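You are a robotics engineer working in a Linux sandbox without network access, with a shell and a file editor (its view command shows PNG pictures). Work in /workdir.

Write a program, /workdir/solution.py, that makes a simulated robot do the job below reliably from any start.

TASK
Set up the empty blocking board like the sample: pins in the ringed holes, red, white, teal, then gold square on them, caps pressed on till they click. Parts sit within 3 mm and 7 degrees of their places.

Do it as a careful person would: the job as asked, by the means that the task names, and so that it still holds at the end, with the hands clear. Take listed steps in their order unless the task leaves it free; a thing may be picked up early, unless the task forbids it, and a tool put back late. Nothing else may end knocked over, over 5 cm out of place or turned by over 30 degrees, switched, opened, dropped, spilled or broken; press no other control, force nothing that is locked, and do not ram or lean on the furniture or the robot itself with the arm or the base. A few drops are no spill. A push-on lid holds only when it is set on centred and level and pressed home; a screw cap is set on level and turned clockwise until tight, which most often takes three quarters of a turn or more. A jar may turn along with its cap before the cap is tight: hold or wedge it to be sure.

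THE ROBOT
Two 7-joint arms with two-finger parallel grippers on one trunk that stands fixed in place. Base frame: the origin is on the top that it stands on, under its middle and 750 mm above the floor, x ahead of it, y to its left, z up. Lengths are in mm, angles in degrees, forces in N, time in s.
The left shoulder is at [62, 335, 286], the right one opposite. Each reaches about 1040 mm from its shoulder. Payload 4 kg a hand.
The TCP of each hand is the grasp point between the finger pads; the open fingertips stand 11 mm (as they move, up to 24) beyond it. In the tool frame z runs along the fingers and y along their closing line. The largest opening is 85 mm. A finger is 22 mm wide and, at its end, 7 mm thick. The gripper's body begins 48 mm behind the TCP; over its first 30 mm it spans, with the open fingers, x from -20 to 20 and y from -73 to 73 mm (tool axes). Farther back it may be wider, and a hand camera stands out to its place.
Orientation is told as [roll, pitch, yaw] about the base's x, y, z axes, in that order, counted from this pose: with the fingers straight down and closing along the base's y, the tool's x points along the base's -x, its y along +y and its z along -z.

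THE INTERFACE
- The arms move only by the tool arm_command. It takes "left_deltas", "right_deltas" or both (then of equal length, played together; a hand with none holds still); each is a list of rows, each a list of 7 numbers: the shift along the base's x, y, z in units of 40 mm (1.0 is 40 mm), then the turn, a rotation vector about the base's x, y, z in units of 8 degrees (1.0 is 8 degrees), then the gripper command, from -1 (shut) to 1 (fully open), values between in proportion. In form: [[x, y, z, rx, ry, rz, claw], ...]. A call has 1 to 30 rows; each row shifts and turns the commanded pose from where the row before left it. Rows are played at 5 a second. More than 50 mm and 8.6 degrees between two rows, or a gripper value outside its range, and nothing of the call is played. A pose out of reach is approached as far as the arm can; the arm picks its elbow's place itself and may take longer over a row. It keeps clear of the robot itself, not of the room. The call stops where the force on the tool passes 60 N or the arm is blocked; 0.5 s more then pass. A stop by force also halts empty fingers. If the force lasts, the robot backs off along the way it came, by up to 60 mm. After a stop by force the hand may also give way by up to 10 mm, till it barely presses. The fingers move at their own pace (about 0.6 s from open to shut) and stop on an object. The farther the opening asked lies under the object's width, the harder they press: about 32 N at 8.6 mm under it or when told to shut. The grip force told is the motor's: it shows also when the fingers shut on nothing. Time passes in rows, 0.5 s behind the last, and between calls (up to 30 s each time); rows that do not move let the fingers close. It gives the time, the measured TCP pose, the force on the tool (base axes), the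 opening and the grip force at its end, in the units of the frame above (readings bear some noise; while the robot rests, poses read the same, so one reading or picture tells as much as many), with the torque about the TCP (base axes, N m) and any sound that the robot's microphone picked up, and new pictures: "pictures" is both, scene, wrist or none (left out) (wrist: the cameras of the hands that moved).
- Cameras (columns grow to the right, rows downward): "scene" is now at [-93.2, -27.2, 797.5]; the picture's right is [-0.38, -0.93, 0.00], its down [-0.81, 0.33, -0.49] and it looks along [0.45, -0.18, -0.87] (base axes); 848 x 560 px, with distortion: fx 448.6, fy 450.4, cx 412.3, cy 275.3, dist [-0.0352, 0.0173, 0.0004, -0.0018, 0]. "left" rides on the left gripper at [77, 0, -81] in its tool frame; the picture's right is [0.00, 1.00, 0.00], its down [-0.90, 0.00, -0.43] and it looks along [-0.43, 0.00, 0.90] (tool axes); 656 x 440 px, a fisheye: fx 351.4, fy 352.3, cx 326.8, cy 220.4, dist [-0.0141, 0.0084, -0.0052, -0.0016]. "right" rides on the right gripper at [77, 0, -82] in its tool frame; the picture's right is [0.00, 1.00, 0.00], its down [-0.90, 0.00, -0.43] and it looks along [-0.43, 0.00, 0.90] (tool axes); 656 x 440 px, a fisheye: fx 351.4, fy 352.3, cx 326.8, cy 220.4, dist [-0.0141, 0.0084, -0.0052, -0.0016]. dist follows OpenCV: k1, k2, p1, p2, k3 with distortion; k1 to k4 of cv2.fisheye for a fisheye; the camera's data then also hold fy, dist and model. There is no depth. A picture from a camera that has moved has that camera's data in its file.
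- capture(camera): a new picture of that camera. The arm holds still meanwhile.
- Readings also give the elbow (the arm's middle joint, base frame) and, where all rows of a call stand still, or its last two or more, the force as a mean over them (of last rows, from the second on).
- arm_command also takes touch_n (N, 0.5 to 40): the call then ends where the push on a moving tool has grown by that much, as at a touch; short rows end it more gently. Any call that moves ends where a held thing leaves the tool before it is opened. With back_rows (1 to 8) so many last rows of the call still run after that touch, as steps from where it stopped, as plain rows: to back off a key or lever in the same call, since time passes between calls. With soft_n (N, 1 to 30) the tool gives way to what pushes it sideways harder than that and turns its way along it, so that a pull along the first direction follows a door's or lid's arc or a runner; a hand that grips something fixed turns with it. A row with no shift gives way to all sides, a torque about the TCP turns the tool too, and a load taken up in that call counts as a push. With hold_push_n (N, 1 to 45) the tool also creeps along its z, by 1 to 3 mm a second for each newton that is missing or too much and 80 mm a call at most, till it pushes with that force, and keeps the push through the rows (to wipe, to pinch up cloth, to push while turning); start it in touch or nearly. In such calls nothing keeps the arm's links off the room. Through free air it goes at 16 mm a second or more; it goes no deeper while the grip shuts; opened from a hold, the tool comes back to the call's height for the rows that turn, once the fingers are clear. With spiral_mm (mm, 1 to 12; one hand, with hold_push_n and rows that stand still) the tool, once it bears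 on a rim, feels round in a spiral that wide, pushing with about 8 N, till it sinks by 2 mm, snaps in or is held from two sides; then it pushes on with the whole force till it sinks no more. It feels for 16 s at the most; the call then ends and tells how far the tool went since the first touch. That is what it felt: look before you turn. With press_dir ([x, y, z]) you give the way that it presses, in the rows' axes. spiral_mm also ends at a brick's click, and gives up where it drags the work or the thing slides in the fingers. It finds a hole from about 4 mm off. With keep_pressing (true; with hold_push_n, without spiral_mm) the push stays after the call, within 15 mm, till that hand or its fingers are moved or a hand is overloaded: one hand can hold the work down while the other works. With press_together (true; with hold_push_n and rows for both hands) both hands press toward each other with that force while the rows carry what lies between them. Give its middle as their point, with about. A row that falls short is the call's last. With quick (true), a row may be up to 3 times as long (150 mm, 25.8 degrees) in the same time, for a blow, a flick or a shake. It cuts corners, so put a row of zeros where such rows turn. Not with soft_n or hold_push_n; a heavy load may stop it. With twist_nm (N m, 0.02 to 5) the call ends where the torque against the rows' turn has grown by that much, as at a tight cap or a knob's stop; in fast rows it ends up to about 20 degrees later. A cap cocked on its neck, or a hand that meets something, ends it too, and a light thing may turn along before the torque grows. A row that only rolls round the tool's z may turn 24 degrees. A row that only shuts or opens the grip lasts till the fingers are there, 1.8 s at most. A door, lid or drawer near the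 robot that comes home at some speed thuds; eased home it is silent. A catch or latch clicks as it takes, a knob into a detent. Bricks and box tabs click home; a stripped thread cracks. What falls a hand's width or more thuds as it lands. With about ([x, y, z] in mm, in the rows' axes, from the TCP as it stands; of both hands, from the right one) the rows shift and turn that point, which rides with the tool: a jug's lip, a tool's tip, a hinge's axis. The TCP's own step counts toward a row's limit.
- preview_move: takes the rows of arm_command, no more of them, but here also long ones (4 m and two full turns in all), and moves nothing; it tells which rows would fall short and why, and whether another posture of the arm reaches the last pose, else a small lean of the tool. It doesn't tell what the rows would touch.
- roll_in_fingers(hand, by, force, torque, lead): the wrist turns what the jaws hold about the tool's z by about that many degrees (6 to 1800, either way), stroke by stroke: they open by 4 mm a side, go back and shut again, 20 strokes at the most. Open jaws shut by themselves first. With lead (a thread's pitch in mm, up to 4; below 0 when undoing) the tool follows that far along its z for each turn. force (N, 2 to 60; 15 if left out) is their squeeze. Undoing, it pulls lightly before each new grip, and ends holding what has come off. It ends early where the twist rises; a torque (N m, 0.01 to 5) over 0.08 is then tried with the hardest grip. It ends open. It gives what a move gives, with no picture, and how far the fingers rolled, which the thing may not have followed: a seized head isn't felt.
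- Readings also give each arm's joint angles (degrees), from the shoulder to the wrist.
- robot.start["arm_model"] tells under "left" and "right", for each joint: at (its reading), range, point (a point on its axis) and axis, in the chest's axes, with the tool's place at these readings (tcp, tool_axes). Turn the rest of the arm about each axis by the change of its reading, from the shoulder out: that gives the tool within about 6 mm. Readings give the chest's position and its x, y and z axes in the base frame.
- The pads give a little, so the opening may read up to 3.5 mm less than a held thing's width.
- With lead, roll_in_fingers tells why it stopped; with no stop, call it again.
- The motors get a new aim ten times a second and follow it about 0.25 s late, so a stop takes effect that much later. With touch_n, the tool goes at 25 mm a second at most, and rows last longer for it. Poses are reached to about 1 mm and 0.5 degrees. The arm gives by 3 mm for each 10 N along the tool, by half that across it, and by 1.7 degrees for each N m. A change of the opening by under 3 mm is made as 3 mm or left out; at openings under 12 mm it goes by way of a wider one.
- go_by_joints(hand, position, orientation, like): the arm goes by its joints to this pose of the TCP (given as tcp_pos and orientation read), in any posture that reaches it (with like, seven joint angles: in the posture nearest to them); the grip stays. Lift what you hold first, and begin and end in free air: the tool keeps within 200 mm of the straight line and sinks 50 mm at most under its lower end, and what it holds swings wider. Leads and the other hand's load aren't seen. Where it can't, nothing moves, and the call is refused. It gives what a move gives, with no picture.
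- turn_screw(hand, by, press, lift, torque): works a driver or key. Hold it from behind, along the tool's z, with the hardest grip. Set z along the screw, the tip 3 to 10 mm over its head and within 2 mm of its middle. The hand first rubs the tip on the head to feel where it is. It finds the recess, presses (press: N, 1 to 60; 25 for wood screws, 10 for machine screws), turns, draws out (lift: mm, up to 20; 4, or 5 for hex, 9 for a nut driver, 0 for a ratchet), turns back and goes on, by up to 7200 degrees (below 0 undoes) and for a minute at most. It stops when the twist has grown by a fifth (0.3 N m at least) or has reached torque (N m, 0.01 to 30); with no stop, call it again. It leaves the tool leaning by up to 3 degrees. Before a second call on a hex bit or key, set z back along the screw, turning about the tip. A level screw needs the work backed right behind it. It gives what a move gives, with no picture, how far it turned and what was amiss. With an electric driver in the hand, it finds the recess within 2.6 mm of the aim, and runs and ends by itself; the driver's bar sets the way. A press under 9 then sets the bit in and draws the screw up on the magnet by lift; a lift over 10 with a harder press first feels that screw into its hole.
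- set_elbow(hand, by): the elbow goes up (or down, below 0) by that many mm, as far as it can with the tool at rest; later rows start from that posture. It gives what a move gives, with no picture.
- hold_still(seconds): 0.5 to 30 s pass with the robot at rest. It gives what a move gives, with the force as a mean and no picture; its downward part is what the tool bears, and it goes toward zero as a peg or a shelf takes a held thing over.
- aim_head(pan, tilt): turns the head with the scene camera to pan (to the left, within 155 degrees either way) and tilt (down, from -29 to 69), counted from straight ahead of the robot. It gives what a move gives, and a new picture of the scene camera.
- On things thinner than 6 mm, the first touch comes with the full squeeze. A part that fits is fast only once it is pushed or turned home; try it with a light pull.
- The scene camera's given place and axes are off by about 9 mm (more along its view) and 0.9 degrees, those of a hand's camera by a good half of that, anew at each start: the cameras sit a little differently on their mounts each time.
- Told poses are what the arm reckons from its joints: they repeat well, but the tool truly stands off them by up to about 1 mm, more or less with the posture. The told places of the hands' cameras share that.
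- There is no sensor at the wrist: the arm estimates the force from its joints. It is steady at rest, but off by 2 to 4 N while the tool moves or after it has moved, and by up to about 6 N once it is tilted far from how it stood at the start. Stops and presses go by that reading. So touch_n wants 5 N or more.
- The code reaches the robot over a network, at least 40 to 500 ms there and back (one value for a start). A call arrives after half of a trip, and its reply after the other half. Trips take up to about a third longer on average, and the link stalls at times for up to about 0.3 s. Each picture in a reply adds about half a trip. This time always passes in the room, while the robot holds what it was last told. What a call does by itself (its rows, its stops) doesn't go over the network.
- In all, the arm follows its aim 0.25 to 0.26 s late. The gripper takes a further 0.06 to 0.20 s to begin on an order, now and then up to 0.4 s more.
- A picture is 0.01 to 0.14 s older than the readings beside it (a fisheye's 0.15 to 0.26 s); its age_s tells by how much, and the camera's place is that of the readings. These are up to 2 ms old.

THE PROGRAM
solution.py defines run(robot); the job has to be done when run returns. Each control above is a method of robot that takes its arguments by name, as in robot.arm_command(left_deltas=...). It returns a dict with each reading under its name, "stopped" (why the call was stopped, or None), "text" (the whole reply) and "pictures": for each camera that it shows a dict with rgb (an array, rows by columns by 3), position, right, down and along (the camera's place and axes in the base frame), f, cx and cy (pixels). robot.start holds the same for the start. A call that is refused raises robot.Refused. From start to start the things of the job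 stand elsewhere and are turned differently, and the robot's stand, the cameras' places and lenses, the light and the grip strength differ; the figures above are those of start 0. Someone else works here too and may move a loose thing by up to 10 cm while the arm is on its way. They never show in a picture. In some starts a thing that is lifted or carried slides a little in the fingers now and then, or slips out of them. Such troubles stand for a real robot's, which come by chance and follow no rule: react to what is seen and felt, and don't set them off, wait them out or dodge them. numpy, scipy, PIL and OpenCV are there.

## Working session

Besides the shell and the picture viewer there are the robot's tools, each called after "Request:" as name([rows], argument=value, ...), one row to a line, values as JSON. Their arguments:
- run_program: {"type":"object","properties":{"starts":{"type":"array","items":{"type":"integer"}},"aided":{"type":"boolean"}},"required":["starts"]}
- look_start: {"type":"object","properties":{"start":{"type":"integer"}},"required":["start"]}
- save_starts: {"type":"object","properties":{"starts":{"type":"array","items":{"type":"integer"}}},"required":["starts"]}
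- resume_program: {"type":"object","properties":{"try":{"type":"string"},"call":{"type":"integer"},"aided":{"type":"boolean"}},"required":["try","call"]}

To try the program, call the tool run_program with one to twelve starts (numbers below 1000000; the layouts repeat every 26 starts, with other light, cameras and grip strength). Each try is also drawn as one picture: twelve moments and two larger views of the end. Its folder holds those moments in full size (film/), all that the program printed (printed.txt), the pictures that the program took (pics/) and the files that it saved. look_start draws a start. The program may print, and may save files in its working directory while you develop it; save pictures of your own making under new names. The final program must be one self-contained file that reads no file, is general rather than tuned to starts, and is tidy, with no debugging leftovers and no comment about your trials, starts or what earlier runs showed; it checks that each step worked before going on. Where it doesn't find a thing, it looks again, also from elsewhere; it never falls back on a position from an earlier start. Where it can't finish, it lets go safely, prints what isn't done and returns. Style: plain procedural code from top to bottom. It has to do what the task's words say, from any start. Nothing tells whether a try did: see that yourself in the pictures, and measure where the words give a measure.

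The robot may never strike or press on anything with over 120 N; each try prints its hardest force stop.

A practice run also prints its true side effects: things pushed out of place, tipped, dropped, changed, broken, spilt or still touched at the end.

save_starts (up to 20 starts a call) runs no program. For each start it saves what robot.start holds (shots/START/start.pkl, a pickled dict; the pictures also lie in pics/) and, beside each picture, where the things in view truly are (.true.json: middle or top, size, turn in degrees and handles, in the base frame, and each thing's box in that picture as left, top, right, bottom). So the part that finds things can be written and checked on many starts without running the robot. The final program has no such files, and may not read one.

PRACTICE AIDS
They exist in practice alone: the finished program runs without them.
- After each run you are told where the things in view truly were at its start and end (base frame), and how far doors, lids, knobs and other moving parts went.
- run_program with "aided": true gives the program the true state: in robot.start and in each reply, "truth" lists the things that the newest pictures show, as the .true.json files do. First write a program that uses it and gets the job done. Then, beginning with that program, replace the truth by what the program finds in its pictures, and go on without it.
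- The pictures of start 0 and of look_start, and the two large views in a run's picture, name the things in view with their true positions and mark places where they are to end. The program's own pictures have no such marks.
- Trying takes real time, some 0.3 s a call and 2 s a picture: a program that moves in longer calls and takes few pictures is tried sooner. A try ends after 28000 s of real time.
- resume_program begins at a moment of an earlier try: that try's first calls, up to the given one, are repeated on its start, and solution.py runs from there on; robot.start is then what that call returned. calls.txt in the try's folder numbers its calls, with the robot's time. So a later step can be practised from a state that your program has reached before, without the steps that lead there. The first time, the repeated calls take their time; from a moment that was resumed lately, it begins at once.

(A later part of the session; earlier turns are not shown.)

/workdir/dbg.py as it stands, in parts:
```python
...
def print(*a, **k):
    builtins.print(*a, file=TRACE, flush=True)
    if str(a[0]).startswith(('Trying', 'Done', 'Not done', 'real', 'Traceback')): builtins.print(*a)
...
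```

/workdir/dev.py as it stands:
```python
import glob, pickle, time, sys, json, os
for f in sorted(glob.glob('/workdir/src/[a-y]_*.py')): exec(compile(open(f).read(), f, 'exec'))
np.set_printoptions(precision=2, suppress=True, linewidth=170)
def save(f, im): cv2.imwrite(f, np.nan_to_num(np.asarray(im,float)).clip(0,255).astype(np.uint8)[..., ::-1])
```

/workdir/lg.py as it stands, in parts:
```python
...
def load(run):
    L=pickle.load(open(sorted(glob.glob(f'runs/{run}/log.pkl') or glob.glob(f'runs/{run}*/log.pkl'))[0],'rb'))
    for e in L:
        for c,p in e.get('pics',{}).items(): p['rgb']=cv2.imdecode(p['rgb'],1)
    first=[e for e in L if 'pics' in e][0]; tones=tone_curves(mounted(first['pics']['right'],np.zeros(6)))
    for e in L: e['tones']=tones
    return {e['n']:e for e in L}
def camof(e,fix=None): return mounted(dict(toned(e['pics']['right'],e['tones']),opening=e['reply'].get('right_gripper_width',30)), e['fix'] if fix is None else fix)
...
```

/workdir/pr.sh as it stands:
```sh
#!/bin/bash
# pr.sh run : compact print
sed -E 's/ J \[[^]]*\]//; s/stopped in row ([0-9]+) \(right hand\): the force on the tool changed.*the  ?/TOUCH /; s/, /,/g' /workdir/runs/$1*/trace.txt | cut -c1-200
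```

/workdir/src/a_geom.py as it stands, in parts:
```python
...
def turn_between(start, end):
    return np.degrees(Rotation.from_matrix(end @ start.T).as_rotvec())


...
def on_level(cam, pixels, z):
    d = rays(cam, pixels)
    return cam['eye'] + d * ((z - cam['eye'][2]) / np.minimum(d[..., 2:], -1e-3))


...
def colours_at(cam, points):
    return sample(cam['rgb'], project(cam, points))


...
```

Request:
run_program(starts=[513,512,514,515,521,522,523,524,525,526], aided=true)

```text
start 513: the program ran to its end; ended at 1227 s after 554 calls; force stops 0; side effects: none; picture: runs/027_start513/film.png
truly, at the start (base frame, mm): blocking board middle [441.0, -250.0, 11.0], turned 139.0 degrees; blocking pin middle [536.0, -120.0, 36.0], turned 82.0 degrees; blocking pin middle [542.0, -75.0, 36.0], turned 82.0 degrees; blocking pin middle [549.0, -31.0, 36.0], turned 82.0 degrees; blocking pin middle [555.0, 14.0, 36.0], turned 82.0 degrees; granny square middle [189.0, -344.0, 19.0], turned 63.0 degrees; granny square middle [310.0, -304.0, 19.0], turned 63.0 degrees; granny square middle [270.0, -384.0, 19.0], turned 63.0 degrees; granny square middle [229.0, -263.0, 19.0], turned 63.0 degrees; pin cap middle [369.0, -85.0, 7.0], turned -32.0 degrees; pin cap middle [590.0, -171.0, 7.0], turned -40.0 degrees; pin cap middle [465.0, 25.0, 7.0], turned 178.0 degrees; pin cap middle [478.0, -157.0, 7.0], turned -131.0 degrees; rubber stamp middle [382.0, 28.0, 39.0], turned 45.0 degrees; zero key middle [260.0, -72.0, 25.0], slid to -0.0 (shut 0.0, open 2.0); index card middle [290.0, 120.0, 0.0], turned 135.0 degrees
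truly, at the end (base frame, mm): blocking board middle [441.0, -250.0, 11.0], turned 139.0 degrees; blocking pin middle [468.0, -248.0, 38.0], turned 82.0 degrees; blocking pin middle [443.0, -277.0, 38.0], turned 82.0 degrees; blocking pin middle [379.0, -245.0, 54.0], turned 86.0 degrees; blocking pin middle [555.0, 15.0, 36.0], turned 81.0 degrees; granny square middle [189.0, -344.0, 19.0], turned 63.0 degrees; granny square middle [310.0, -303.0, 19.0], turned 63.0 degrees; granny square middle [270.0, -384.0, 19.0], turned 63.0 degrees; granny square middle [229.0, -263.0, 19.0], turned 63.0 degrees; pin cap middle [369.0, -85.0, 7.0], turned -32.0 degrees; pin cap middle [590.0, -171.0, 7.0], turned -40.0 degrees; pin cap middle [465.0, 25.0, 7.0], turned 178.0 degrees; pin cap middle [478.0, -157.0, 7.0], turned -131.0 degrees; zero key middle [260.0, -72.0, 25.0], slid to -0.0 (shut 0.0, open 2.0); ink pad middle [156.0, 56.0, 8.0], turned 45.0 degrees; row counter middle [233.0, -78.0, 12.0], turned 45.0 degrees
truly, parts that move: zero key slides from 0 (shut) to 2 (open) mm: -0 at the start, -0 to -0 on the way, -0 at the end; press ram slides from 0 (shut) to 24 (open) mm: -0 at the start, -0 to -0 on the way, -0 at the end; count key slides from 0 (shut) to 2 (open) mm: -0 at the start, -0 to -0 on the way, -0 at the end; kitchen scale tare button slides from 0 (shut) to 2 (open) mm: -0 at the start, -0 to -0 on the way, -0 at the end
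injected pin 3 [382.8, -240.4, 151.7]
Trying again: the pin is not in the hand.
Trying again: the fingers did not get round the pin.
Trying again: the pin was not found.
Trying again: the pin was not found.
Not done the pin was not found
real 2155

start 512: the program ran to its end; ended at 1255 s after 600 calls; force stops 0; side effects: none; picture: runs/027_start512/film.png
truly, at the start (base frame, mm): blocking board middle [430.0, -234.0, 11.0], turned -97.0 degrees; blocking pin middle [539.0, -130.0, 36.0], turned 78.0 degrees; blocking pin middle [548.0, -86.0, 36.0], turned 78.0 degrees; blocking pin middle [558.0, -42.0, 36.0], turned 78.0 degrees; blocking pin middle [568.0, 2.0, 36.0], turned 78.0 degrees; granny square middle [204.0, -329.0, 19.0], turned 26.0 degrees; granny square middle [324.0, -371.0, 19.0], turned 26.0 degrees; granny square middle [243.0, -410.0, 19.0], turned 26.0 degrees; granny square middle [285.0, -290.0, 19.0], turned 26.0 degrees; pin cap middle [601.0, -164.0, 7.0], turned 110.0 degrees; pin cap middle [647.0, 94.0, 7.0], turned 149.0 degrees; pin cap middle [578.0, -205.0, 7.0], turned -106.0 degrees; pin cap middle [398.0, 93.0, 7.0], turned -116.0 degrees; rubber stamp middle [382.0, 28.0, 39.0], turned 45.0 degrees; pin rack middle [553.0, -64.0, 10.0], turned 78.0 degrees; kitchen scale middle [460.0, 219.0, 9.0], turned 45.0 degrees
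truly, at the end (base frame, mm): blocking board middle [432.0, -235.0, 11.0], turned -96.0 degrees; blocking pin middle [449.0, -255.0, 38.0], turned 77.0 degrees; blocking pin middle [411.0, -251.0, 38.0], turned -97.0 degrees; blocking pin middle [452.0, -218.0, 38.0], turned 77.0 degrees; blocking pin middle [516.0, -58.0, 32.0], turned 38.0 degrees; granny square middle [204.0, -329.0, 19.0], turned 26.0 degrees; granny square middle [324.0, -371.0, 19.0], turned 26.0 degrees; granny square middle [243.0, -410.0, 19.0], turned 26.0 degrees; granny square middle [285.0, -290.0, 19.0], turned 26.0 degrees; pin cap middle [601.0, -164.0, 7.0], turned 110.0 degrees; pin cap middle [647.0, 94.0, 7.0], turned 149.0 degrees; pin cap middle [578.0, -205.0, 7.0], turned -106.0 degrees; pin cap middle [398.0, 93.0, 7.0], turned -116.0 degrees; drying stand middle [264.0, -350.0, 8.0], turned 26.0 degrees; count key middle [232.0, -100.0, 25.0], slid to -0.0 (shut 0.0, open 2.0); zero key middle [260.0, -72.0, 25.0], slid to -0.0 (shut 0.0, open 2.0)
truly, parts that move: zero key slides from 0 (shut) to 2 (open) mm: -0 at the start, -0 to -0 on the way, -0 at the end; count key slides from 0 (shut) to 2 (open) mm: -0 at the start, -0 to -0 on the way, -0 at the end; kitchen scale tare button slides from 0 (shut) to 2 (open) mm: -0 at the start, -0 to -0 on the way, -0 at the end; press ram slides from 0 (shut) to 24 (open) mm: -0 at the start, -0 to -0 on the way, -0 at the end
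injected pin 2 [373.4, -223.0, 151.4]
Trying again: the pin is not in the hand.
injected pin 6 [471.3, -111.0, 158.0]
Trying again: the pin is not in the hand.
Trying again: the pin was not found.
Trying again: the pin was not found.
Not done the pin was not found
real 2180

start 514: the program ran to its end; ended at 975 s after 505 calls; force stops 0; side effects: none; picture: runs/027_start514/film.png
truly, at the start (base frame, mm): blocking board middle [371.0, -150.0, 11.0], turned 57.0 degrees; blocking pin middle [491.0, -116.0, 36.0], turned 34.0 degrees; blocking pin middle [528.0, -90.0, 36.0], turned 34.0 degrees; blocking pin middle [565.0, -65.0, 36.0], turned 34.0 degrees; blocking pin middle [603.0, -40.0, 36.0], turned 34.0 degrees; granny square middle [232.0, -413.0, 19.0], turned 80.0 degrees; granny square middle [337.0, -341.0, 19.0], turned 80.0 degrees; granny square middle [321.0, -429.0, 19.0], turned 80.0 degrees; granny square middle [248.0, -325.0, 19.0], turned 80.0 degrees; pin cap middle [318.0, -32.0, 7.0], turned 7.0 degrees; pin cap middle [610.0, -172.0, 7.0], turned -85.0 degrees; pin cap middle [463.0, -252.0, 7.0], turned 36.0 degrees; pin cap middle [518.0, -203.0, 7.0], turned 94.0 degrees; pin rack middle [547.0, -78.0, 10.0], turned 34.0 degrees; rubber stamp middle [382.0, 28.0, 39.0], turned 45.0 degrees; kitchen scale tare button middle [559.0, 197.0, 19.0], slid to -0.0 (shut 0.0, open 2.0)
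truly, at the end (base frame, mm): blocking board middle [371.0, -151.0, 11.0], turned 57.0 degrees; blocking pin middle [377.0, -177.0, 38.0], turned 35.0 degrees; blocking pin middle [397.0, -145.0, 38.0], turned 34.0 degrees; blocking pin middle [429.0, -89.0, 32.0], turned 13.0 degrees; blocking pin middle [603.0, -39.0, 36.0], turned 34.0 degrees; granny square middle [232.0, -413.0, 19.0], turned 80.0 degrees; granny square middle [337.0, -341.0, 19.0], turned 80.0 degrees; granny square middle [321.0, -429.0, 19.0], turned 80.0 degrees; granny square middle [248.0, -325.0, 19.0], turned 80.0 degrees; pin cap middle [318.0, -32.0, 7.0], turned 7.0 degrees; pin cap middle [610.0, -172.0, 7.0], turned -85.0 degrees; pin cap middle [463.0, -252.0, 7.0], turned 36.0 degrees; pin cap middle [518.0, -203.0, 7.0], turned 94.0 degrees; drying stand middle [284.0, -377.0, 8.0], turned 80.0 degrees; count key middle [232.0, -100.0, 25.0], slid to -0.0 (shut 0.0, open 2.0); zero key middle [260.0, -72.0, 25.0], slid to -0.0 (shut 0.0, open 2.0)
truly, parts that move: kitchen scale tare button slides from 0 (shut) to 2 (open) mm: -0 at the start, -0 to -0 on the way, -0 at the end; zero key slides from 0 (shut) to 2 (open) mm: -0 at the start, -0 to -0 on the way, -0 at the end; count key slides from 0 (shut) to 2 (open) mm: -0 at the start, -0 to -0 on the way, -0 at the end; press lever turns from 0 (shut) to 65 (open) degrees: -0 at the start, -0 to -0 on the way, -0 at the end
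injected pin 3 [376.9, -97.0, 157.4]
Trying again: the pin is not in the hand.
Trying again: the pin was not found.
Trying again: the pin was not found.
Not done the pin was not found
real 1878

start 515: the program ran to its end; ended at 775 s after 420 calls; force stops 0; side effects: block square gold is still touched; picture: runs/027_start515/film.png
truly, at the start (base frame, mm): blocking board middle [381.0, -189.0, 11.0], turned -162.0 degrees; blocking pin middle [531.0, -107.0, 36.0], turned 59.0 degrees; blocking pin middle [554.0, -68.0, 36.0], turned 59.0 degrees; blocking pin middle [577.0, -30.0, 36.0], turned 59.0 degrees; blocking pin middle [600.0, 9.0, 36.0], turned 59.0 degrees; granny square middle [188.0, -323.0, 19.0], turned 39.0 degrees; granny square middle [315.0, -338.0, 19.0], turned 39.0 degrees; granny square middle [245.0, -394.0, 19.0], turned 39.0 degrees; granny square middle [259.0, -267.0, 19.0], turned 39.0 degrees; pin cap middle [505.0, -214.0, 7.0], turned -19.0 degrees; pin cap middle [387.0, -397.0, 7.0], turned -98.0 degrees; pin cap middle [444.0, 72.0, 7.0], turned -126.0 degrees; pin cap middle [709.0, -75.0, 7.0], turned 114.0 degrees; drying stand middle [252.0, -331.0, 8.0], turned 39.0 degrees; pin rack middle [565.0, -49.0, 10.0], turned 59.0 degrees; rubber stamp middle [382.0, 28.0, 39.0], turned 45.0 degrees
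truly, at the end (base frame, mm): blocking board middle [382.0, -189.0, 11.0], turned -162.0 degrees; blocking pin middle [406.0, -202.0, 38.0], turned 59.0 degrees; blocking pin middle [369.0, -213.0, 38.0], turned -158.0 degrees; blocking pin middle [394.0, -165.0, 38.0], turned 60.0 degrees; blocking pin middle [245.0, -215.0, 3.0], turned -55.0 degrees; granny square middle [188.0, -325.0, 19.0], turned 38.0 degrees; granny square middle [315.0, -339.0, 19.0], turned 38.0 degrees; granny square middle [244.0, -395.0, 19.0], turned 39.0 degrees; granny square middle [246.0, -250.0, 19.0], turned 25.0 degrees; pin cap middle [505.0, -214.0, 7.0], turned -19.0 degrees; pin cap middle [387.0, -397.0, 7.0], turned -98.0 degrees; pin cap middle [444.0, 72.0, 7.0], turned -126.0 degrees; pin cap middle [709.0, -75.0, 7.0], turned 114.0 degrees; count key middle [232.0, -100.0, 25.0], slid to -0.0 (shut 0.0, open 2.0); row counter middle [233.0, -78.0, 12.0], turned 45.0 degrees; zero key middle [260.0, -72.0, 25.0], slid to -0.0 (shut 0.0, open 2.0)
truly, parts that move: zero key slides from 0 (shut) to 2 (open) mm: -0 at the start, -0 to -0 on the way, -0 at the end; count key slides from 0 (shut) to 2 (open) mm: -0 at the start, -0 to -0 on the way, -0 at the end; kitchen scale tare button slides from 0 (shut) to 2 (open) mm: -0 at the start, -0 to -0 on the way, -0 at the end
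injected pin 2 [426.9, -120.9, 157.4]
Trying again: the pin is not in the hand.
Trying again: the pin is not in the hand.
injected pin 7 [331.7, -161.0, 152.2]
Trying again: the pin is not in the hand.
Trying again: the fingers did not get round the pin.
Trying again: the fingers did not get round the pin.
Trying again: the fingers did not get round the pin.
Trying again: the fingers did not get round the pin.
Trying again: the fingers did not get round the pin.
Not done the fingers did not get round the pin
real 1355

start 521: the program ran to its end; ended at 1135 s after 536 calls; force stops 0; side effects: none; picture: runs/027_start521/film.png
truly, at the start (base frame, mm): blocking board middle [401.0, -162.0, 11.0], turned 23.0 degrees; blocking pin middle [506.0, -68.0, 36.0], turned 31.0 degrees; blocking pin middle [545.0, -45.0, 36.0], turned 31.0 degrees; blocking pin middle [583.0, -22.0, 36.0], turned 31.0 degrees; blocking pin middle [622.0, 2.0, 36.0], turned 31.0 degrees; granny square middle [232.0, -386.0, 19.0], turned 60.0 degrees; granny square middle [355.0, -354.0, 19.0], turned 60.0 degrees; granny square middle [310.0, -432.0, 19.0], turned 60.0 degrees; granny square middle [277.0, -309.0, 19.0], turned 60.0 degrees; pin cap middle [447.0, -299.0, 7.0], turned 66.0 degrees; pin cap middle [436.0, -18.0, 7.0], turned -99.0 degrees; pin cap middle [672.0, 66.0, 7.0], turned -5.0 degrees; pin cap middle [702.0, -29.0, 7.0], turned -80.0 degrees; rubber stamp middle [382.0, 28.0, 39.0], turned 45.0 degrees; pin rack middle [564.0, -33.0, 10.0], turned 31.0 degrees; kitchen scale middle [460.0, 219.0, 9.0], turned 45.0 degrees
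truly, at the end (base frame, mm): blocking board middle [402.0, -163.0, 11.0], turned 23.0 degrees; blocking pin middle [427.0, -173.0, 38.0], turned 45.0 degrees; blocking pin middle [372.0, -111.0, 32.0], turned 32.0 degrees; blocking pin middle [582.0, -22.0, 36.0], turned 31.0 degrees; blocking pin middle [621.0, 1.0, 36.0], turned 31.0 degrees; granny square middle [232.0, -386.0, 19.0], turned 60.0 degrees; granny square middle [355.0, -354.0, 19.0], turned 60.0 degrees; granny square middle [310.0, -432.0, 19.0], turned 60.0 degrees; granny square middle [277.0, -309.0, 19.0], turned 60.0 degrees; pin cap middle [447.0, -299.0, 7.0], turned 66.0 degrees; pin cap middle [436.0, -18.0, 7.0], turned -99.0 degrees; pin cap middle [672.0, 66.0, 7.0], turned -5.0 degrees; pin cap middle [702.0, -29.0, 7.0], turned -80.0 degrees; ink pad middle [156.0, 56.0, 8.0], turned 45.0 degrees; index card middle [290.0, 120.0, 0.0], turned 135.0 degrees; zero key middle [260.0, -72.0, 25.0], slid to -0.0 (shut 0.0, open 2.0)
truly, parts that move: press ram slides from 0 (shut) to 24 (open) mm: -0 at the start, -0 to -0 on the way, -0 at the end; zero key slides from 0 (shut) to 2 (open) mm: -0 at the start, -0 to -0 on the way, -0 at the end; count key slides from 0 (shut) to 2 (open) mm: -0 at the start, -0 to -0 on the way, -0 at the end; kitchen scale tare button slides from 0 (shut) to 2 (open) mm: -0 at the start, -0 to -0 on the way, -0 at the end; press lever turns from 0 (shut) to 65 (open) degrees: -0 at the start, -0 to -0 on the way, -0 at the end
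injected pin 2 [370.5, -111.8, 151.1]
Trying again: the pin is not in the hand.
Trying again: the pin was not found.
Trying again: the pin was not found.
Not done the pin was not found
real 1998

start 522: the program ran to its end; ended at 459 s after 305 calls; force stops 0; side effects: none; picture: runs/027_start522/film.png
truly, at the start (base frame, mm): blocking board middle [466.0, -252.0, 11.0], turned 24.0 degrees; blocking pin middle [474.0, -60.0, 36.0], turned 30.0 degrees; blocking pin middle [513.0, -37.0, 36.0], turned 30.0 degrees; blocking pin middle [552.0, -15.0, 36.0], turned 30.0 degrees; blocking pin middle [591.0, 8.0, 36.0], turned 30.0 degrees; granny square middle [236.0, -362.0, 19.0], turned 63.0 degrees; granny square middle [357.0, -322.0, 19.0], turned 63.0 degrees; granny square middle [317.0, -403.0, 19.0], turned 63.0 degrees; granny square middle [277.0, -282.0, 19.0], turned 63.0 degrees; pin cap middle [392.0, -170.0, 7.0], turned 105.0 degrees; pin cap middle [332.0, -114.0, 7.0], turned 150.0 degrees; pin cap middle [587.0, -78.0, 7.0], turned -94.0 degrees; pin cap middle [610.0, -128.0, 7.0], turned -118.0 degrees; drying stand middle [297.0, -342.0, 8.0], turned 63.0 degrees; pin rack middle [532.0, -26.0, 10.0], turned 30.0 degrees; kitchen scale tare button middle [559.0, 197.0, 19.0], slid to -0.0 (shut 0.0, open 2.0)
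truly, at the end (base frame, mm): blocking board middle [467.0, -252.0, 11.0], turned 24.0 degrees; blocking pin middle [457.0, -277.0, 38.0], turned -174.0 degrees; blocking pin middle [492.0, -262.0, 38.0], turned 29.0 degrees; blocking pin middle [441.0, -242.0, 38.0], turned 32.0 degrees; blocking pin middle [476.0, -227.0, 38.0], turned 30.0 degrees; granny square middle [236.0, -362.0, 19.0], turned 63.0 degrees; granny square middle [357.0, -322.0, 19.0], turned 63.0 degrees; granny square middle [317.0, -403.0, 19.0], turned 63.0 degrees; granny square middle [277.0, -282.0, 19.0], turned 63.0 degrees; pin cap middle [383.0, -173.0, 7.0], turned -165.0 degrees; pin cap middle [332.0, -114.0, 7.0], turned 150.0 degrees; pin cap middle [587.0, -78.0, 7.0], turned -94.0 degrees; pin cap middle [610.0, -128.0, 7.0], turned -118.0 degrees; pin rack middle [532.0, -26.0, 10.0], turned 30.0 degrees; drying stand middle [297.0, -342.0, 8.0], turned 63.0 degrees; zero key middle [260.0, -72.0, 25.0], slid to -0.0 (shut 0.0, open 2.0)
truly, parts that move: kitchen scale tare button slides from 0 (shut) to 2 (open) mm: -0 at the start, -0 to -0 on the way, -0 at the end; press lever turns from 0 (shut) to 65 (open) degrees: -0 at the start, -0 to -0 on the way, -0 at the end; zero key slides from 0 (shut) to 2 (open) mm: -0 at the start, -0 to -0 on the way, -0 at the end; count key slides from 0 (shut) to 2 (open) mm: -0 at the start, -0 to -0 on the way, -0 at the end
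injected pin 1 [436.0, -202.0, 151.3]
Trying again: the pin is not in the hand.
injected pin 5 [436.2, -201.4, 152.2]
Trying again: the pin is not in the hand.
Done
real 894

start 523: the program ran to its end; ended at 975 s after 462 calls; force stops 0; side effects: none; picture: runs/027_start523/film.png
truly, at the start (base frame, mm): blocking board middle [385.0, -194.0, 11.0], turned -42.0 degrees; blocking pin middle [541.0, -97.0, 36.0], turned 61.0 degrees; blocking pin middle [563.0, -58.0, 36.0], turned 61.0 degrees; blocking pin middle [585.0, -19.0, 36.0], turned 61.0 degrees; blocking pin middle [607.0, 20.0, 36.0], turned 61.0 degrees; granny square middle [192.0, -369.0, 19.0], turned 59.0 degrees; granny square middle [315.0, -337.0, 19.0], turned 59.0 degrees; granny square middle [269.0, -415.0, 19.0], turned 59.0 degrees; granny square middle [238.0, -291.0, 19.0], turned 59.0 degrees; pin cap middle [414.0, 80.0, 7.0], turned -179.0 degrees; pin cap middle [709.0, 74.0, 7.0], turned 86.0 degrees; pin cap middle [284.0, -32.0, 7.0], turned 40.0 degrees; pin cap middle [418.0, -93.0, 7.0], turned -55.0 degrees; pin rack middle [574.0, -39.0, 10.0], turned 61.0 degrees; rubber stamp middle [382.0, 28.0, 39.0], turned 45.0 degrees; kitchen scale tare button middle [559.0, 197.0, 19.0], slid to -0.0 (shut 0.0, open 2.0)
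truly, at the end (base frame, mm): blocking board middle [385.0, -194.0, 11.0], turned -42.0 degrees; blocking pin middle [331.0, -162.0, 32.0], turned 62.0 degrees; blocking pin middle [563.0, -58.0, 36.0], turned 61.0 degrees; blocking pin middle [585.0, -19.0, 36.0], turned 61.0 degrees; blocking pin middle [607.0, 20.0, 36.0], turned 61.0 degrees; granny square middle [192.0, -369.0, 19.0], turned 59.0 degrees; granny square middle [315.0, -337.0, 19.0], turned 59.0 degrees; granny square middle [269.0, -415.0, 19.0], turned 59.0 degrees; granny square middle [238.0, -291.0, 19.0], turned 59.0 degrees; pin cap middle [414.0, 80.0, 7.0], turned -179.0 degrees; pin cap middle [709.0, 74.0, 7.0], turned 86.0 degrees; pin cap middle [284.0, -32.0, 7.0], turned 40.0 degrees; pin cap middle [418.0, -93.0, 7.0], turned -55.0 degrees; ink pad middle [156.0, 56.0, 8.0], turned 45.0 degrees; index card middle [290.0, 120.0, 0.0], turned 135.0 degrees; zero key middle [260.0, -72.0, 25.0], slid to -0.0 (shut 0.0, open 2.0)
truly, parts that move: kitchen scale tare button slides from 0 (shut) to 2 (open) mm: -0 at the start, -0 to -0 on the way, -0 at the end; press lever turns from 0 (shut) to 65 (open) degrees: -0 at the start, -0 to -0 on the way, -0 at the end; zero key slides from 0 (shut) to 2 (open) mm: -0 at the start, -0 to -0 on the way, -0 at the end; count key slides from 0 (shut) to 2 (open) mm: -0 at the start, -0 to -0 on the way, -0 at the end
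injected pin 1 [334.4, -164.5, 153.5]
Trying again: the pin is not in the hand.
Trying again: the pin was not found.
Trying again: the pin was not found.
Not done the pin was not found
real 1788

start 524: the program ran to its end; ended at 931 s after 515 calls; force stops 0; side effects: none; picture: runs/027_start524/film.png
truly, at the start (base frame, mm): blocking board middle [424.0, -184.0, 11.0], turned 90.0 degrees; blocking pin middle [538.0, -115.0, 36.0], turned 30.0 degrees; blocking pin middle [577.0, -93.0, 36.0], turned 30.0 degrees; blocking pin middle [616.0, -70.0, 36.0], turned 30.0 degrees; blocking pin middle [655.0, -47.0, 36.0], turned 30.0 degrees; granny square middle [193.0, -358.0, 19.0], turned 61.0 degrees; granny square middle [315.0, -323.0, 19.0], turned 61.0 degrees; granny square middle [271.0, -401.0, 19.0], turned 61.0 degrees; granny square middle [236.0, -279.0, 19.0], turned 61.0 degrees; pin cap middle [423.0, -37.0, 7.0], turned -92.0 degrees; pin cap middle [348.0, -61.0, 7.0], turned -72.0 degrees; pin cap middle [451.0, -304.0, 7.0], turned 133.0 degrees; pin cap middle [537.0, -254.0, 7.0], turned -92.0 degrees; rubber stamp middle [382.0, 28.0, 39.0], turned 45.0 degrees; zero key middle [260.0, -72.0, 25.0], slid to -0.0 (shut 0.0, open 2.0); index card middle [290.0, 120.0, 0.0], turned 135.0 degrees
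truly, at the end (base frame, mm): blocking board middle [425.0, -184.0, 11.0], turned 90.0 degrees; blocking pin middle [443.0, -204.0, 38.0], turned 30.0 degrees; blocking pin middle [405.0, -203.0, 38.0], turned 30.0 degrees; blocking pin middle [339.0, -143.0, 3.0], turned 115.0 degrees; blocking pin middle [655.0, -47.0, 36.0], turned 30.0 degrees; granny square middle [192.0, -358.0, 19.0], turned 61.0 degrees; granny square middle [315.0, -323.0, 19.0], turned 61.0 degrees; granny square middle [271.0, -402.0, 19.0], turned 61.0 degrees; granny square middle [233.0, -280.0, 19.0], turned 52.0 degrees; pin cap middle [423.0, -37.0, 7.0], turned -92.0 degrees; pin cap middle [348.0, -61.0, 7.0], turned -72.0 degrees; pin cap middle [451.0, -304.0, 7.0], turned 133.0 degrees; pin cap middle [537.0, -254.0, 7.0], turned -92.0 degrees; drying stand middle [254.0, -341.0, 8.0], turned 61.0 degrees; count key middle [232.0, -100.0, 25.0], slid to -0.0 (shut 0.0, open 2.0); sample board middle [98.0, -181.0, 39.0], turned 42.0 degrees
truly, parts that move: zero key slides from 0 (shut) to 2 (open) mm: -0 at the start, -0 to -0 on the way, -0 at the end; press ram slides from 0 (shut) to 24 (open) mm: -0 at the start, -0 to -0 on the way, -0 at the end; count key slides from 0 (shut) to 2 (open) mm: -0 at the start, -0 to -0 on the way, -0 at the end; kitchen scale tare button slides from 0 (shut) to 2 (open) mm: -0 at the start, -0 to -0 on the way, -0 at the end; press lever turns from 0 (shut) to 65 (open) degrees: -0 at the start, -0 to -0 on the way, -0 at the end
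injected pin 2 [577.9, -93.3, 94.4]
Trying again: the pin is not in the hand.
injected pin 4 [395.7, -134.8, 152.7]
Trying again: the pin is not in the hand.
Trying again: the fingers did not get hold of the pin.
Trying again: no way was found to reach the place.
Trying again: the fingers did not get hold of the pin.
Trying again: the fingers did not get hold of the pin.
Trying again: the fingers did not get hold of the pin.
Trying again: no way was found to reach the place.
Trying again: no way was found to reach the place.
Trying again: the fingers did not get round the pin.
Trying again: no way was found to reach the place.
Trying again: the fingers did not get round the pin.
Trying again: no way was found to reach the place.
Not done no way was found to reach the place
real 1707

start 525: the program ran to its end; ended at 1904 s after 871 calls; force stops 0; side effects: none; picture: runs/027_start525/film.png
truly, at the start (base frame, mm): blocking board middle [365.0, -173.0, 11.0], turned -84.0 degrees; blocking pin middle [494.0, -103.0, 36.0], turned 22.0 degrees; blocking pin middle [535.0, -86.0, 36.0], turned 22.0 degrees; blocking pin middle [577.0, -69.0, 36.0], turned 22.0 degrees; blocking pin middle [618.0, -52.0, 36.0], turned 22.0 degrees; granny square middle [175.0, -372.0, 19.0], turned 56.0 degrees; granny square middle [299.0, -346.0, 19.0], turned 56.0 degrees; granny square middle [250.0, -421.0, 19.0], turned 56.0 degrees; granny square middle [224.0, -297.0, 19.0], turned 56.0 degrees; pin cap middle [733.0, 20.0, 7.0], turned -78.0 degrees; pin cap middle [634.0, 33.0, 7.0], turned 9.0 degrees; pin cap middle [524.0, 86.0, 7.0], turned 10.0 degrees; pin cap middle [674.0, 1.0, 7.0], turned 139.0 degrees; rubber stamp middle [382.0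, 28.0, 39.0], turned 45.0 degrees; kitchen scale middle [460.0, 219.0, 9.0], turned 45.0 degrees; kitchen scale tare button middle [559.0, 197.0, 19.0], slid to -0.0 (shut 0.0, open 2.0)
truly, at the end (base frame, mm): blocking board middle [366.0, -173.0, 11.0], turned -85.0 degrees; blocking pin middle [297.0, -115.0, 3.0], turned 94.0 degrees; blocking pin middle [535.0, -86.0, 36.0], turned 22.0 degrees; blocking pin middle [577.0, -69.0, 36.0], turned 22.0 degrees; blocking pin middle [618.0, -51.0, 36.0], turned 22.0 degrees; granny square middle [175.0, -372.0, 19.0], turned 56.0 degrees; granny square middle [299.0, -346.0, 19.0], turned 56.0 degrees; granny square middle [250.0, -421.0, 19.0], turned 56.0 degrees; granny square middle [224.0, -297.0, 19.0], turned 56.0 degrees; pin cap middle [733.0, 20.0, 7.0], turned -78.0 degrees; pin cap middle [634.0, 33.0, 7.0], turned 9.0 degrees; pin cap middle [524.0, 86.0, 7.0], turned 10.0 degrees; pin cap middle [674.0, 1.0, 7.0], turned 139.0 degrees; zero key middle [260.0, -72.0, 25.0], slid to -0.0 (shut 0.0, open 2.0); count key middle [232.0, -100.0, 25.0], slid to -0.0 (shut 0.0, open 2.0); row counter middle [233.0, -78.0, 12.0], turned 45.0 degrees
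truly, parts that move: kitchen scale tare button slides from 0 (shut) to 2 (open) mm: -0 at the start, -0 to -0 on the way, -0 at the end; zero key slides from 0 (shut) to 2 (open) mm: -0 at the start, -0 to -0 on the way, -0 at the end; count key slides from 0 (shut) to 2 (open) mm: -0 at the start, -0 to -0 on the way, -0 at the end; press lever turns from 0 (shut) to 65 (open) degrees: -0 at the start, -0 to -0 on the way, -0 at the end
injected pin 1 [343.6, -119.4, 151.7]
Trying again: the pin is not in the hand.
Trying again: the fingers did not get round the pin.
Trying again: the fingers did not get round the pin.
Trying again: the pin is not in the hand.
Trying again: the fingers did not get round the pin.
Trying again: the fingers did not get round the pin.
Traceback vel
    path(poses, rest=rest)
    ~~~~^^^^^^^^^^^^^^^^^^
  File "solution.py", line 797, in path
    if play(rows_through([S['aim']] + stops, pace, 8.2) + still(rest)):
       ~~~~^^^^^^^^^^^^^^^^^^^^^^^^^^^^^^^^^^^^^^^^^^^^^^^^^^^^^^^^^^^
  File "solution.py", line 767, in play
    reply = heard(S['robot'].arm_command(right_deltas=rows[first:first + 21], **options))
                  ~~~~~~~~~~~~~~~~~~~~~~^^^^^^^^^^^^^^^^^^^^^^^^^^^^^^^^^^^^^^^^^^^^^^^^
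  File "solution.py", line 1992, in call
    if LOG and LOG[-1]['reply'].get('time_s', 0) > 1900: raise RuntimeError('too long')
                                                         ^^^^^^^^^^^^^^^^^^^^^^^^^^^^^^
RuntimeError: too long

real 3353

start 526: the program ran to its end; ended at 859 s after 569 calls; force stops 0; side effects: block pin is still touched; picture: runs/027_start526/film.png
truly, at the start (base frame, mm): blocking board middle [435.0, -237.0, 11.0], turned -78.0 degrees; blocking pin middle [488.0, -18.0, 36.0], turned 33.0 degrees; blocking pin middle [526.0, 6.0, 36.0], turned 33.0 degrees; blocking pin middle [564.0, 31.0, 36.0], turned 33.0 degrees; blocking pin middle [602.0, 55.0, 36.0], turned 33.0 degrees; granny square middle [219.0, -392.0, 19.0], turned 81.0 degrees; granny square middle [322.0, -317.0, 19.0], turned 81.0 degrees; granny square middle [307.0, -406.0, 19.0], turned 81.0 degrees; granny square middle [233.0, -303.0, 19.0], turned 81.0 degrees; pin cap middle [314.0, -53.0, 7.0], turned -49.0 degrees; pin cap middle [331.0, -161.0, 7.0], turned -117.0 degrees; pin cap middle [354.0, -29.0, 7.0], turned 131.0 degrees; pin cap middle [626.0, -4.0, 7.0], turned -13.0 degrees; rubber stamp middle [382.0, 28.0, 39.0], turned 45.0 degrees; pin rack middle [545.0, 18.0, 10.0], turned 33.0 degrees; kitchen scale middle [460.0, 219.0, 9.0], turned 45.0 degrees
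truly, at the end (base frame, mm): blocking board middle [435.0, -237.0, 11.0], turned -78.0 degrees; blocking pin middle [467.0, -268.0, 67.0], turned 59.0 degrees; blocking pin middle [527.0, 7.0, 36.0], turned 33.0 degrees; blocking pin middle [565.0, 31.0, 36.0], turned 33.0 degrees; blocking pin middle [603.0, 56.0, 36.0], turned 33.0 degrees; granny square middle [219.0, -392.0, 19.0], turned 81.0 degrees; granny square middle [322.0, -317.0, 19.0], turned 81.0 degrees; granny square middle [307.0, -406.0, 19.0], turned 81.0 degrees; granny square middle [233.0, -303.0, 19.0], turned 81.0 degrees; pin cap middle [314.0, -53.0, 7.0], turned -49.0 degrees; pin cap middle [331.0, -161.0, 7.0], turned -117.0 degrees; pin cap middle [354.0, -29.0, 7.0], turned 131.0 degrees; pin cap middle [626.0, -4.0, 7.0], turned -13.0 degrees; drying stand middle [270.0, -354.0, 8.0], turned 81.0 degrees; zero key middle [260.0, -72.0, 25.0], slid to -0.0 (shut 0.0, open 2.0); count key middle [232.0, -100.0, 25.0], slid to -0.0 (shut 0.0, open 2.0)
truly, parts that move: press ram slides from 0 (shut) to 24 (open) mm: -0 at the start, -0 to -0 on the way, -0 at the end; zero key slides from 0 (shut) to 2 (open) mm: -0 at the start, -0 to -0 on the way, -0 at the end; count key slides from 0 (shut) to 2 (open) mm: -0 at the start, -0 to -0 on the way, -0 at the end; kitchen scale tare button slides from 0 (shut) to 2 (open) mm: -0 at the start, -0 to -0 on the way, -0 at the end
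injected pin 1 [403.6, -188.0, 152.1]
Trying again: the pin is not in the hand.
Trying again: the pin did not go into its hole.
Trying again: the pin did not go into its hole.
Trying again: the pin did not go into its hole.
Trying again: the pin did not go into its hole.
Trying again: the pin did not go into its hole.
Not done the pin did not go into its hole
real 1757
```

```bash
cd /workdir && for s in 513 512 514 521 523; do echo == $s; ./pr.sh 027_start$s | grep -E "^rod|standing_near.*look$|Trying|capture slant|capture lookouts" | sed -E 's/([0-9]\.[0-9]{2})[0-9]+/\1/g; s/ +/ /g; s/ capture slant_views.*/s/; s/ capture lookouts.*/L/' | awk '/not in the hand/{buf=""} {buf=buf " " $0} END{print substr(buf,1,900)}'; done
```

```text
== 513
 Trying again: the pin is not in the hand.  #120L  #124s  #129s rod [ 319.6 -284.69 3. -0.89 0.45 0. ] 0.66 0.19 Trying again: the fingers did not get round the pin.  #150L  #154s  #159s rod [ 291.22 -287.96 22.78 0.24 0.84 -0.49] 0.63 0.17  #164s  #169s rod [ 245.01 -257.39 30.82 -0.65 0.42 -0.64] 0.69 0.22  #174s  #179s  #184s rod [ 378.6 -243.83 53. -0.05 -0.02 1. ] 0.47 0.01  #188L  #192L  #196s  #201s rod [ 379.96 -245.55 50.71 0.05 0.05 1. ] 0.44 0.00  #206s  #211s rod [ 397.93 -279.85 3. -0.78 0.63 0. ] 0.08 0.05  #215s  #220s rod [ 417.05 -223.39 24. 1. 0.04 0. ] 0.04 0.24  #225L  #229s  #234s rod [ 536.45 -308.86 24. 0.72 0.69 0. ] -0.01 0.03  #239s  #244s rod [ 437.48 -409.15 24. 0.72 0.69 0. ] -0.09 0.01  #249s  #254s rod [ 595.32 -251.29 24. 0.71 0.71 0. ] -0.06 0.03  #259L  #263s  #268s rod [ 328.36 -310.37 22.91 0.25 0.87 0.42] 0.47 0.27  #273s  #278s rod [ 319.38 -293.94 2
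== 512
 Trying again: the pin is not in the hand.  #232L  #236s  #241s  #246s  #250L  #254L  #258s  #263s rod [ 459.75 -212.85 36.61 0.42 0.29 0.86] 0.22 0.29  #268s  #273s rod [ 453.06 -219.73 40.47 0.06 0.07 1. ] 0.33 0.21  #278s  #283s rod [ 410.46 -252.81 44.32 -0. 0.08 1. ] 0.32 0.06  #288L  #292s  #297s rod [ 742.48 -328.67 3. 0.77 0.64 0. ] -0.12 0.00  #302s  #307s rod [ 770.7 -287.2 24. 0.63 0.78 0. ] -0.11 0.00  #312s  #317s rod [ 780.57 -265.46 38.71 -0.01 0.47 0.88] -0.01 0.00  #322L  #326s  #331s rod [ 375.85 -206.46 24. 0.14 0.99 0. ] 0.04 0.0  #336s  #341s rod [ 450.74 -243.46 24. 0.09 1. 0. ] 0.30 0.18  #346s  #351s rod [ 377.13 -255.84 3. 0.08 1. 0. ] 0.03 0.05 Trying again: the pin was not found.  #365L  #369s  #374s  #379s  #383L  #387L  #391s  #396s rod [ 452.17 -219. 39.59 0.04 -0.03 -1. ] 0.30 0.21  #401s  #406s rod [ 453.26 -220.02 44.05 0.05 0.03 1. ] 0.33 0.22  #411s  #4
== 514
 Trying again: the pin is not in the hand.  #120L  #124s  #129s  #134s  #138L  #142L  #146s  #151s rod [ 397.85 -146.02 42.09 0.03 0.1 0.99] 0.25 0.16  #156s  #161s rod [ 397.2 -146.47 43.1 0. 0.08 1. ] 0.37 0.22  #166s  #171s rod [ 376.75 -177.7 43.03 0.02 0.09 1. ] 0.35 0.10  #176L  #180s  #185s rod [602.69 -37.54 24. -0.06 1. 0. ] 0.08 0.08  #190s  #195s rod [ 526.57 -322.35 24. 0.69 0.72 0. ] 0.02 0.01  #200s  #205s rod [ 553.29 -297.09 24. 0.71 0.7 0. ] -0.01 0.01  #210L  #214s  #219s rod [ 477.04 -129.52 3. -0.56 0.83 0. ] 0.05 0.54  #224s  #229s rod [218.68 20.16 3. 0.7 0.72 0. ] 0.41 0.04  #234s  #239s rod [288.82 90.38 0.05 -0.68 0.74 0.01] 0.33 0.43 Trying again: the pin was not found.  #253L  #257s  #262s  #267s  #271L  #275L  #279s  #284s rod [ 391.77 -153.19 40.62 0.3 0.35 0.89] 0.23 0.30  #289s  #294s rod [ 376.55 -178.49 42.04 0.03 0.07 1. ] 0.31 0.09  #299s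  #304s rod [ 3
== 521
 Trying again: the pin is not in the hand.  #92L  #96s  #101s rod [ 176.18 -220.08 3. 0.47 0.88 0. ] 0.46 0.20  #106s  #111s rod [ 296.48 -321.72 24. 0.46 0.89 0. ] 0.54 0.39  #116s  #121s rod [ 272.44 -321.57 24.4 0.16 0.71 0.68] 0.67 0.39  #126s  #131s  #136s rod [ 370.45 -109.37 32. -0.04 -0.08 1. ] 0.45 0.00 rod [ 375.3 -154.19 32. -0.07 -0.07 1. ] 0.37 0.07 rod [ 370.33 -110.65 53. 0.03 0.03 1. ] 0.33 0.00  #140L  #144L  #148s  #153s rod [ 371.7 -111.29 48.83 0.06 0.09 -0.99] 0.32 0.01  #158s  #163s rod [ 425.89 -174.05 30.5 0.09 0.02 -1. ] 0.30 0.22  #168s  #173s rod [ 345.35 -342.98 25.6 0.23 0.75 -0.61] 0.39 0.34  #178L  #182s  #187s rod [582.84 -22.63 40.31 0. 0.02 1. ] 0.41 0.58  #192s  #197s rod [ 526.31 -316.71 12.59 0.68 0.73 0.09] 0.02 0.04  #202s  #207s rod [ 616.7 -225.79 12. 0.7 0.7 0.11] -0.00 0.10  #212L  #216s  #221s rod [ 403.86 -105. 24. 0.95 0.31 0. ] -0.03 0.13  #
== 523
 Trying again: the pin is not in the hand.  #66L  #70s  #75s rod [ 311.13 -350.7 21.81 -0.68 0.13 -0.73] 0.64 0.21  #80s  #85s  #90s rod [ 331.58 -161.01 32. -0.04 -0.05 1. ] 0.50 0.02 rod [ 333.81 -166.23 53. -0.09 0.01 1. ] 0.48 0.01  #94L  #98L  #102s  #107s rod [ 332.13 -161.34 39.75 -0.04 0.06 -1. ] 0.35 0.03  #112s  #117s rod [ 330.99 -217.34 7.33 -0.71 0.69 0.12] 0.21 0.02  #122s  #127s rod [ 370.34 -250.69 3. -0.73 0.68 0. ] 0.12 0.05  #132L  #136s  #141s rod [563.63 -59.39 41.34 -0.02 0.06 1. ] 0.40 0.74  #146s  #151s rod [585.91 -19.97 45.69 -0.03 0.07 1. ] 0.34 0.35  #156s  #161s rod [ 629.27 -215.17 24. 0.73 0.68 0. ] -0.10 0.02  #166L  #170s  #175s rod [ 224.83 -287.09 24. 0.35 0.94 0. ] 0.28 0.18  #180s  #185s rod [ 243.25 -280.77 44.41 -0.4 0.31 -0.86] 0.43 0.15  #190s  #195s rod [194.91 -2.17 24. 0.72 0.7 0. ] 0.31 0.0 Trying again: the pin was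 not found.  #209L  #213s  #
```

```bash
cd /workdir && cat > t15.py <<'E'
from lg import *
ims=[]
for s in sys.argv[1:]:
    L=load('027_start'+s)
    lo=[n for n,e in L.items() if 'pics' in e and 'lookouts' in e['who']]
    first=[n for n,e in L.items() if 'pics' in e and 'find_rack' in ' '.join(e['who']) or 'pics' in e and e['state']['rack'] is not None][0]
    ref=[n for n in lo if n<first][-2:]
    last=[n for n,e in L.items() if e['state']['held']=='pin' and e['reply'].get('stopped')=='the held thing left the tool'][-1]
    aft=[n for n in lo if n>last][:2]
    for a,b in zip(ref,aft):
        A,B=camof(L[a]),camof(L[b])
        print(s,a,b,(A['eye']-B['eye']).round(2),turn_between(A['axes'],B['axes']).round(2))
        px=np.stack(np.meshgrid(np.arange(656.),np.arange(440.)),-1)
        pts=on_level(B,px,10.)
        W=np.nan_to_num(colours_at(A,pts))
        d=np.abs(cv2.GaussianBlur(W,(0,0),.8)-cv2.GaussianBlur(B['rgb'].astype(np.float32),(0,0),.8))*5
        ims.append(np.hstack([B['rgb'],d])[:330])
save('/tmp/a.png',np.vstack(ims))
E
python3 t15.py 512 514
```

```text
512 37 232 [-0.7  0.  -0.6] [ 0.15 -0.14  0.08]
512 41 250 [ 0.09  0.39 -0.51] [-0.11 -0.28  0.16]
514 37 120 [ 0.1  -1.51  0.51] [-0.06 -0.29  0.15]
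514 41 138 [0.3  0.31 0.21] [-0.08 -0.26  0.18]
```

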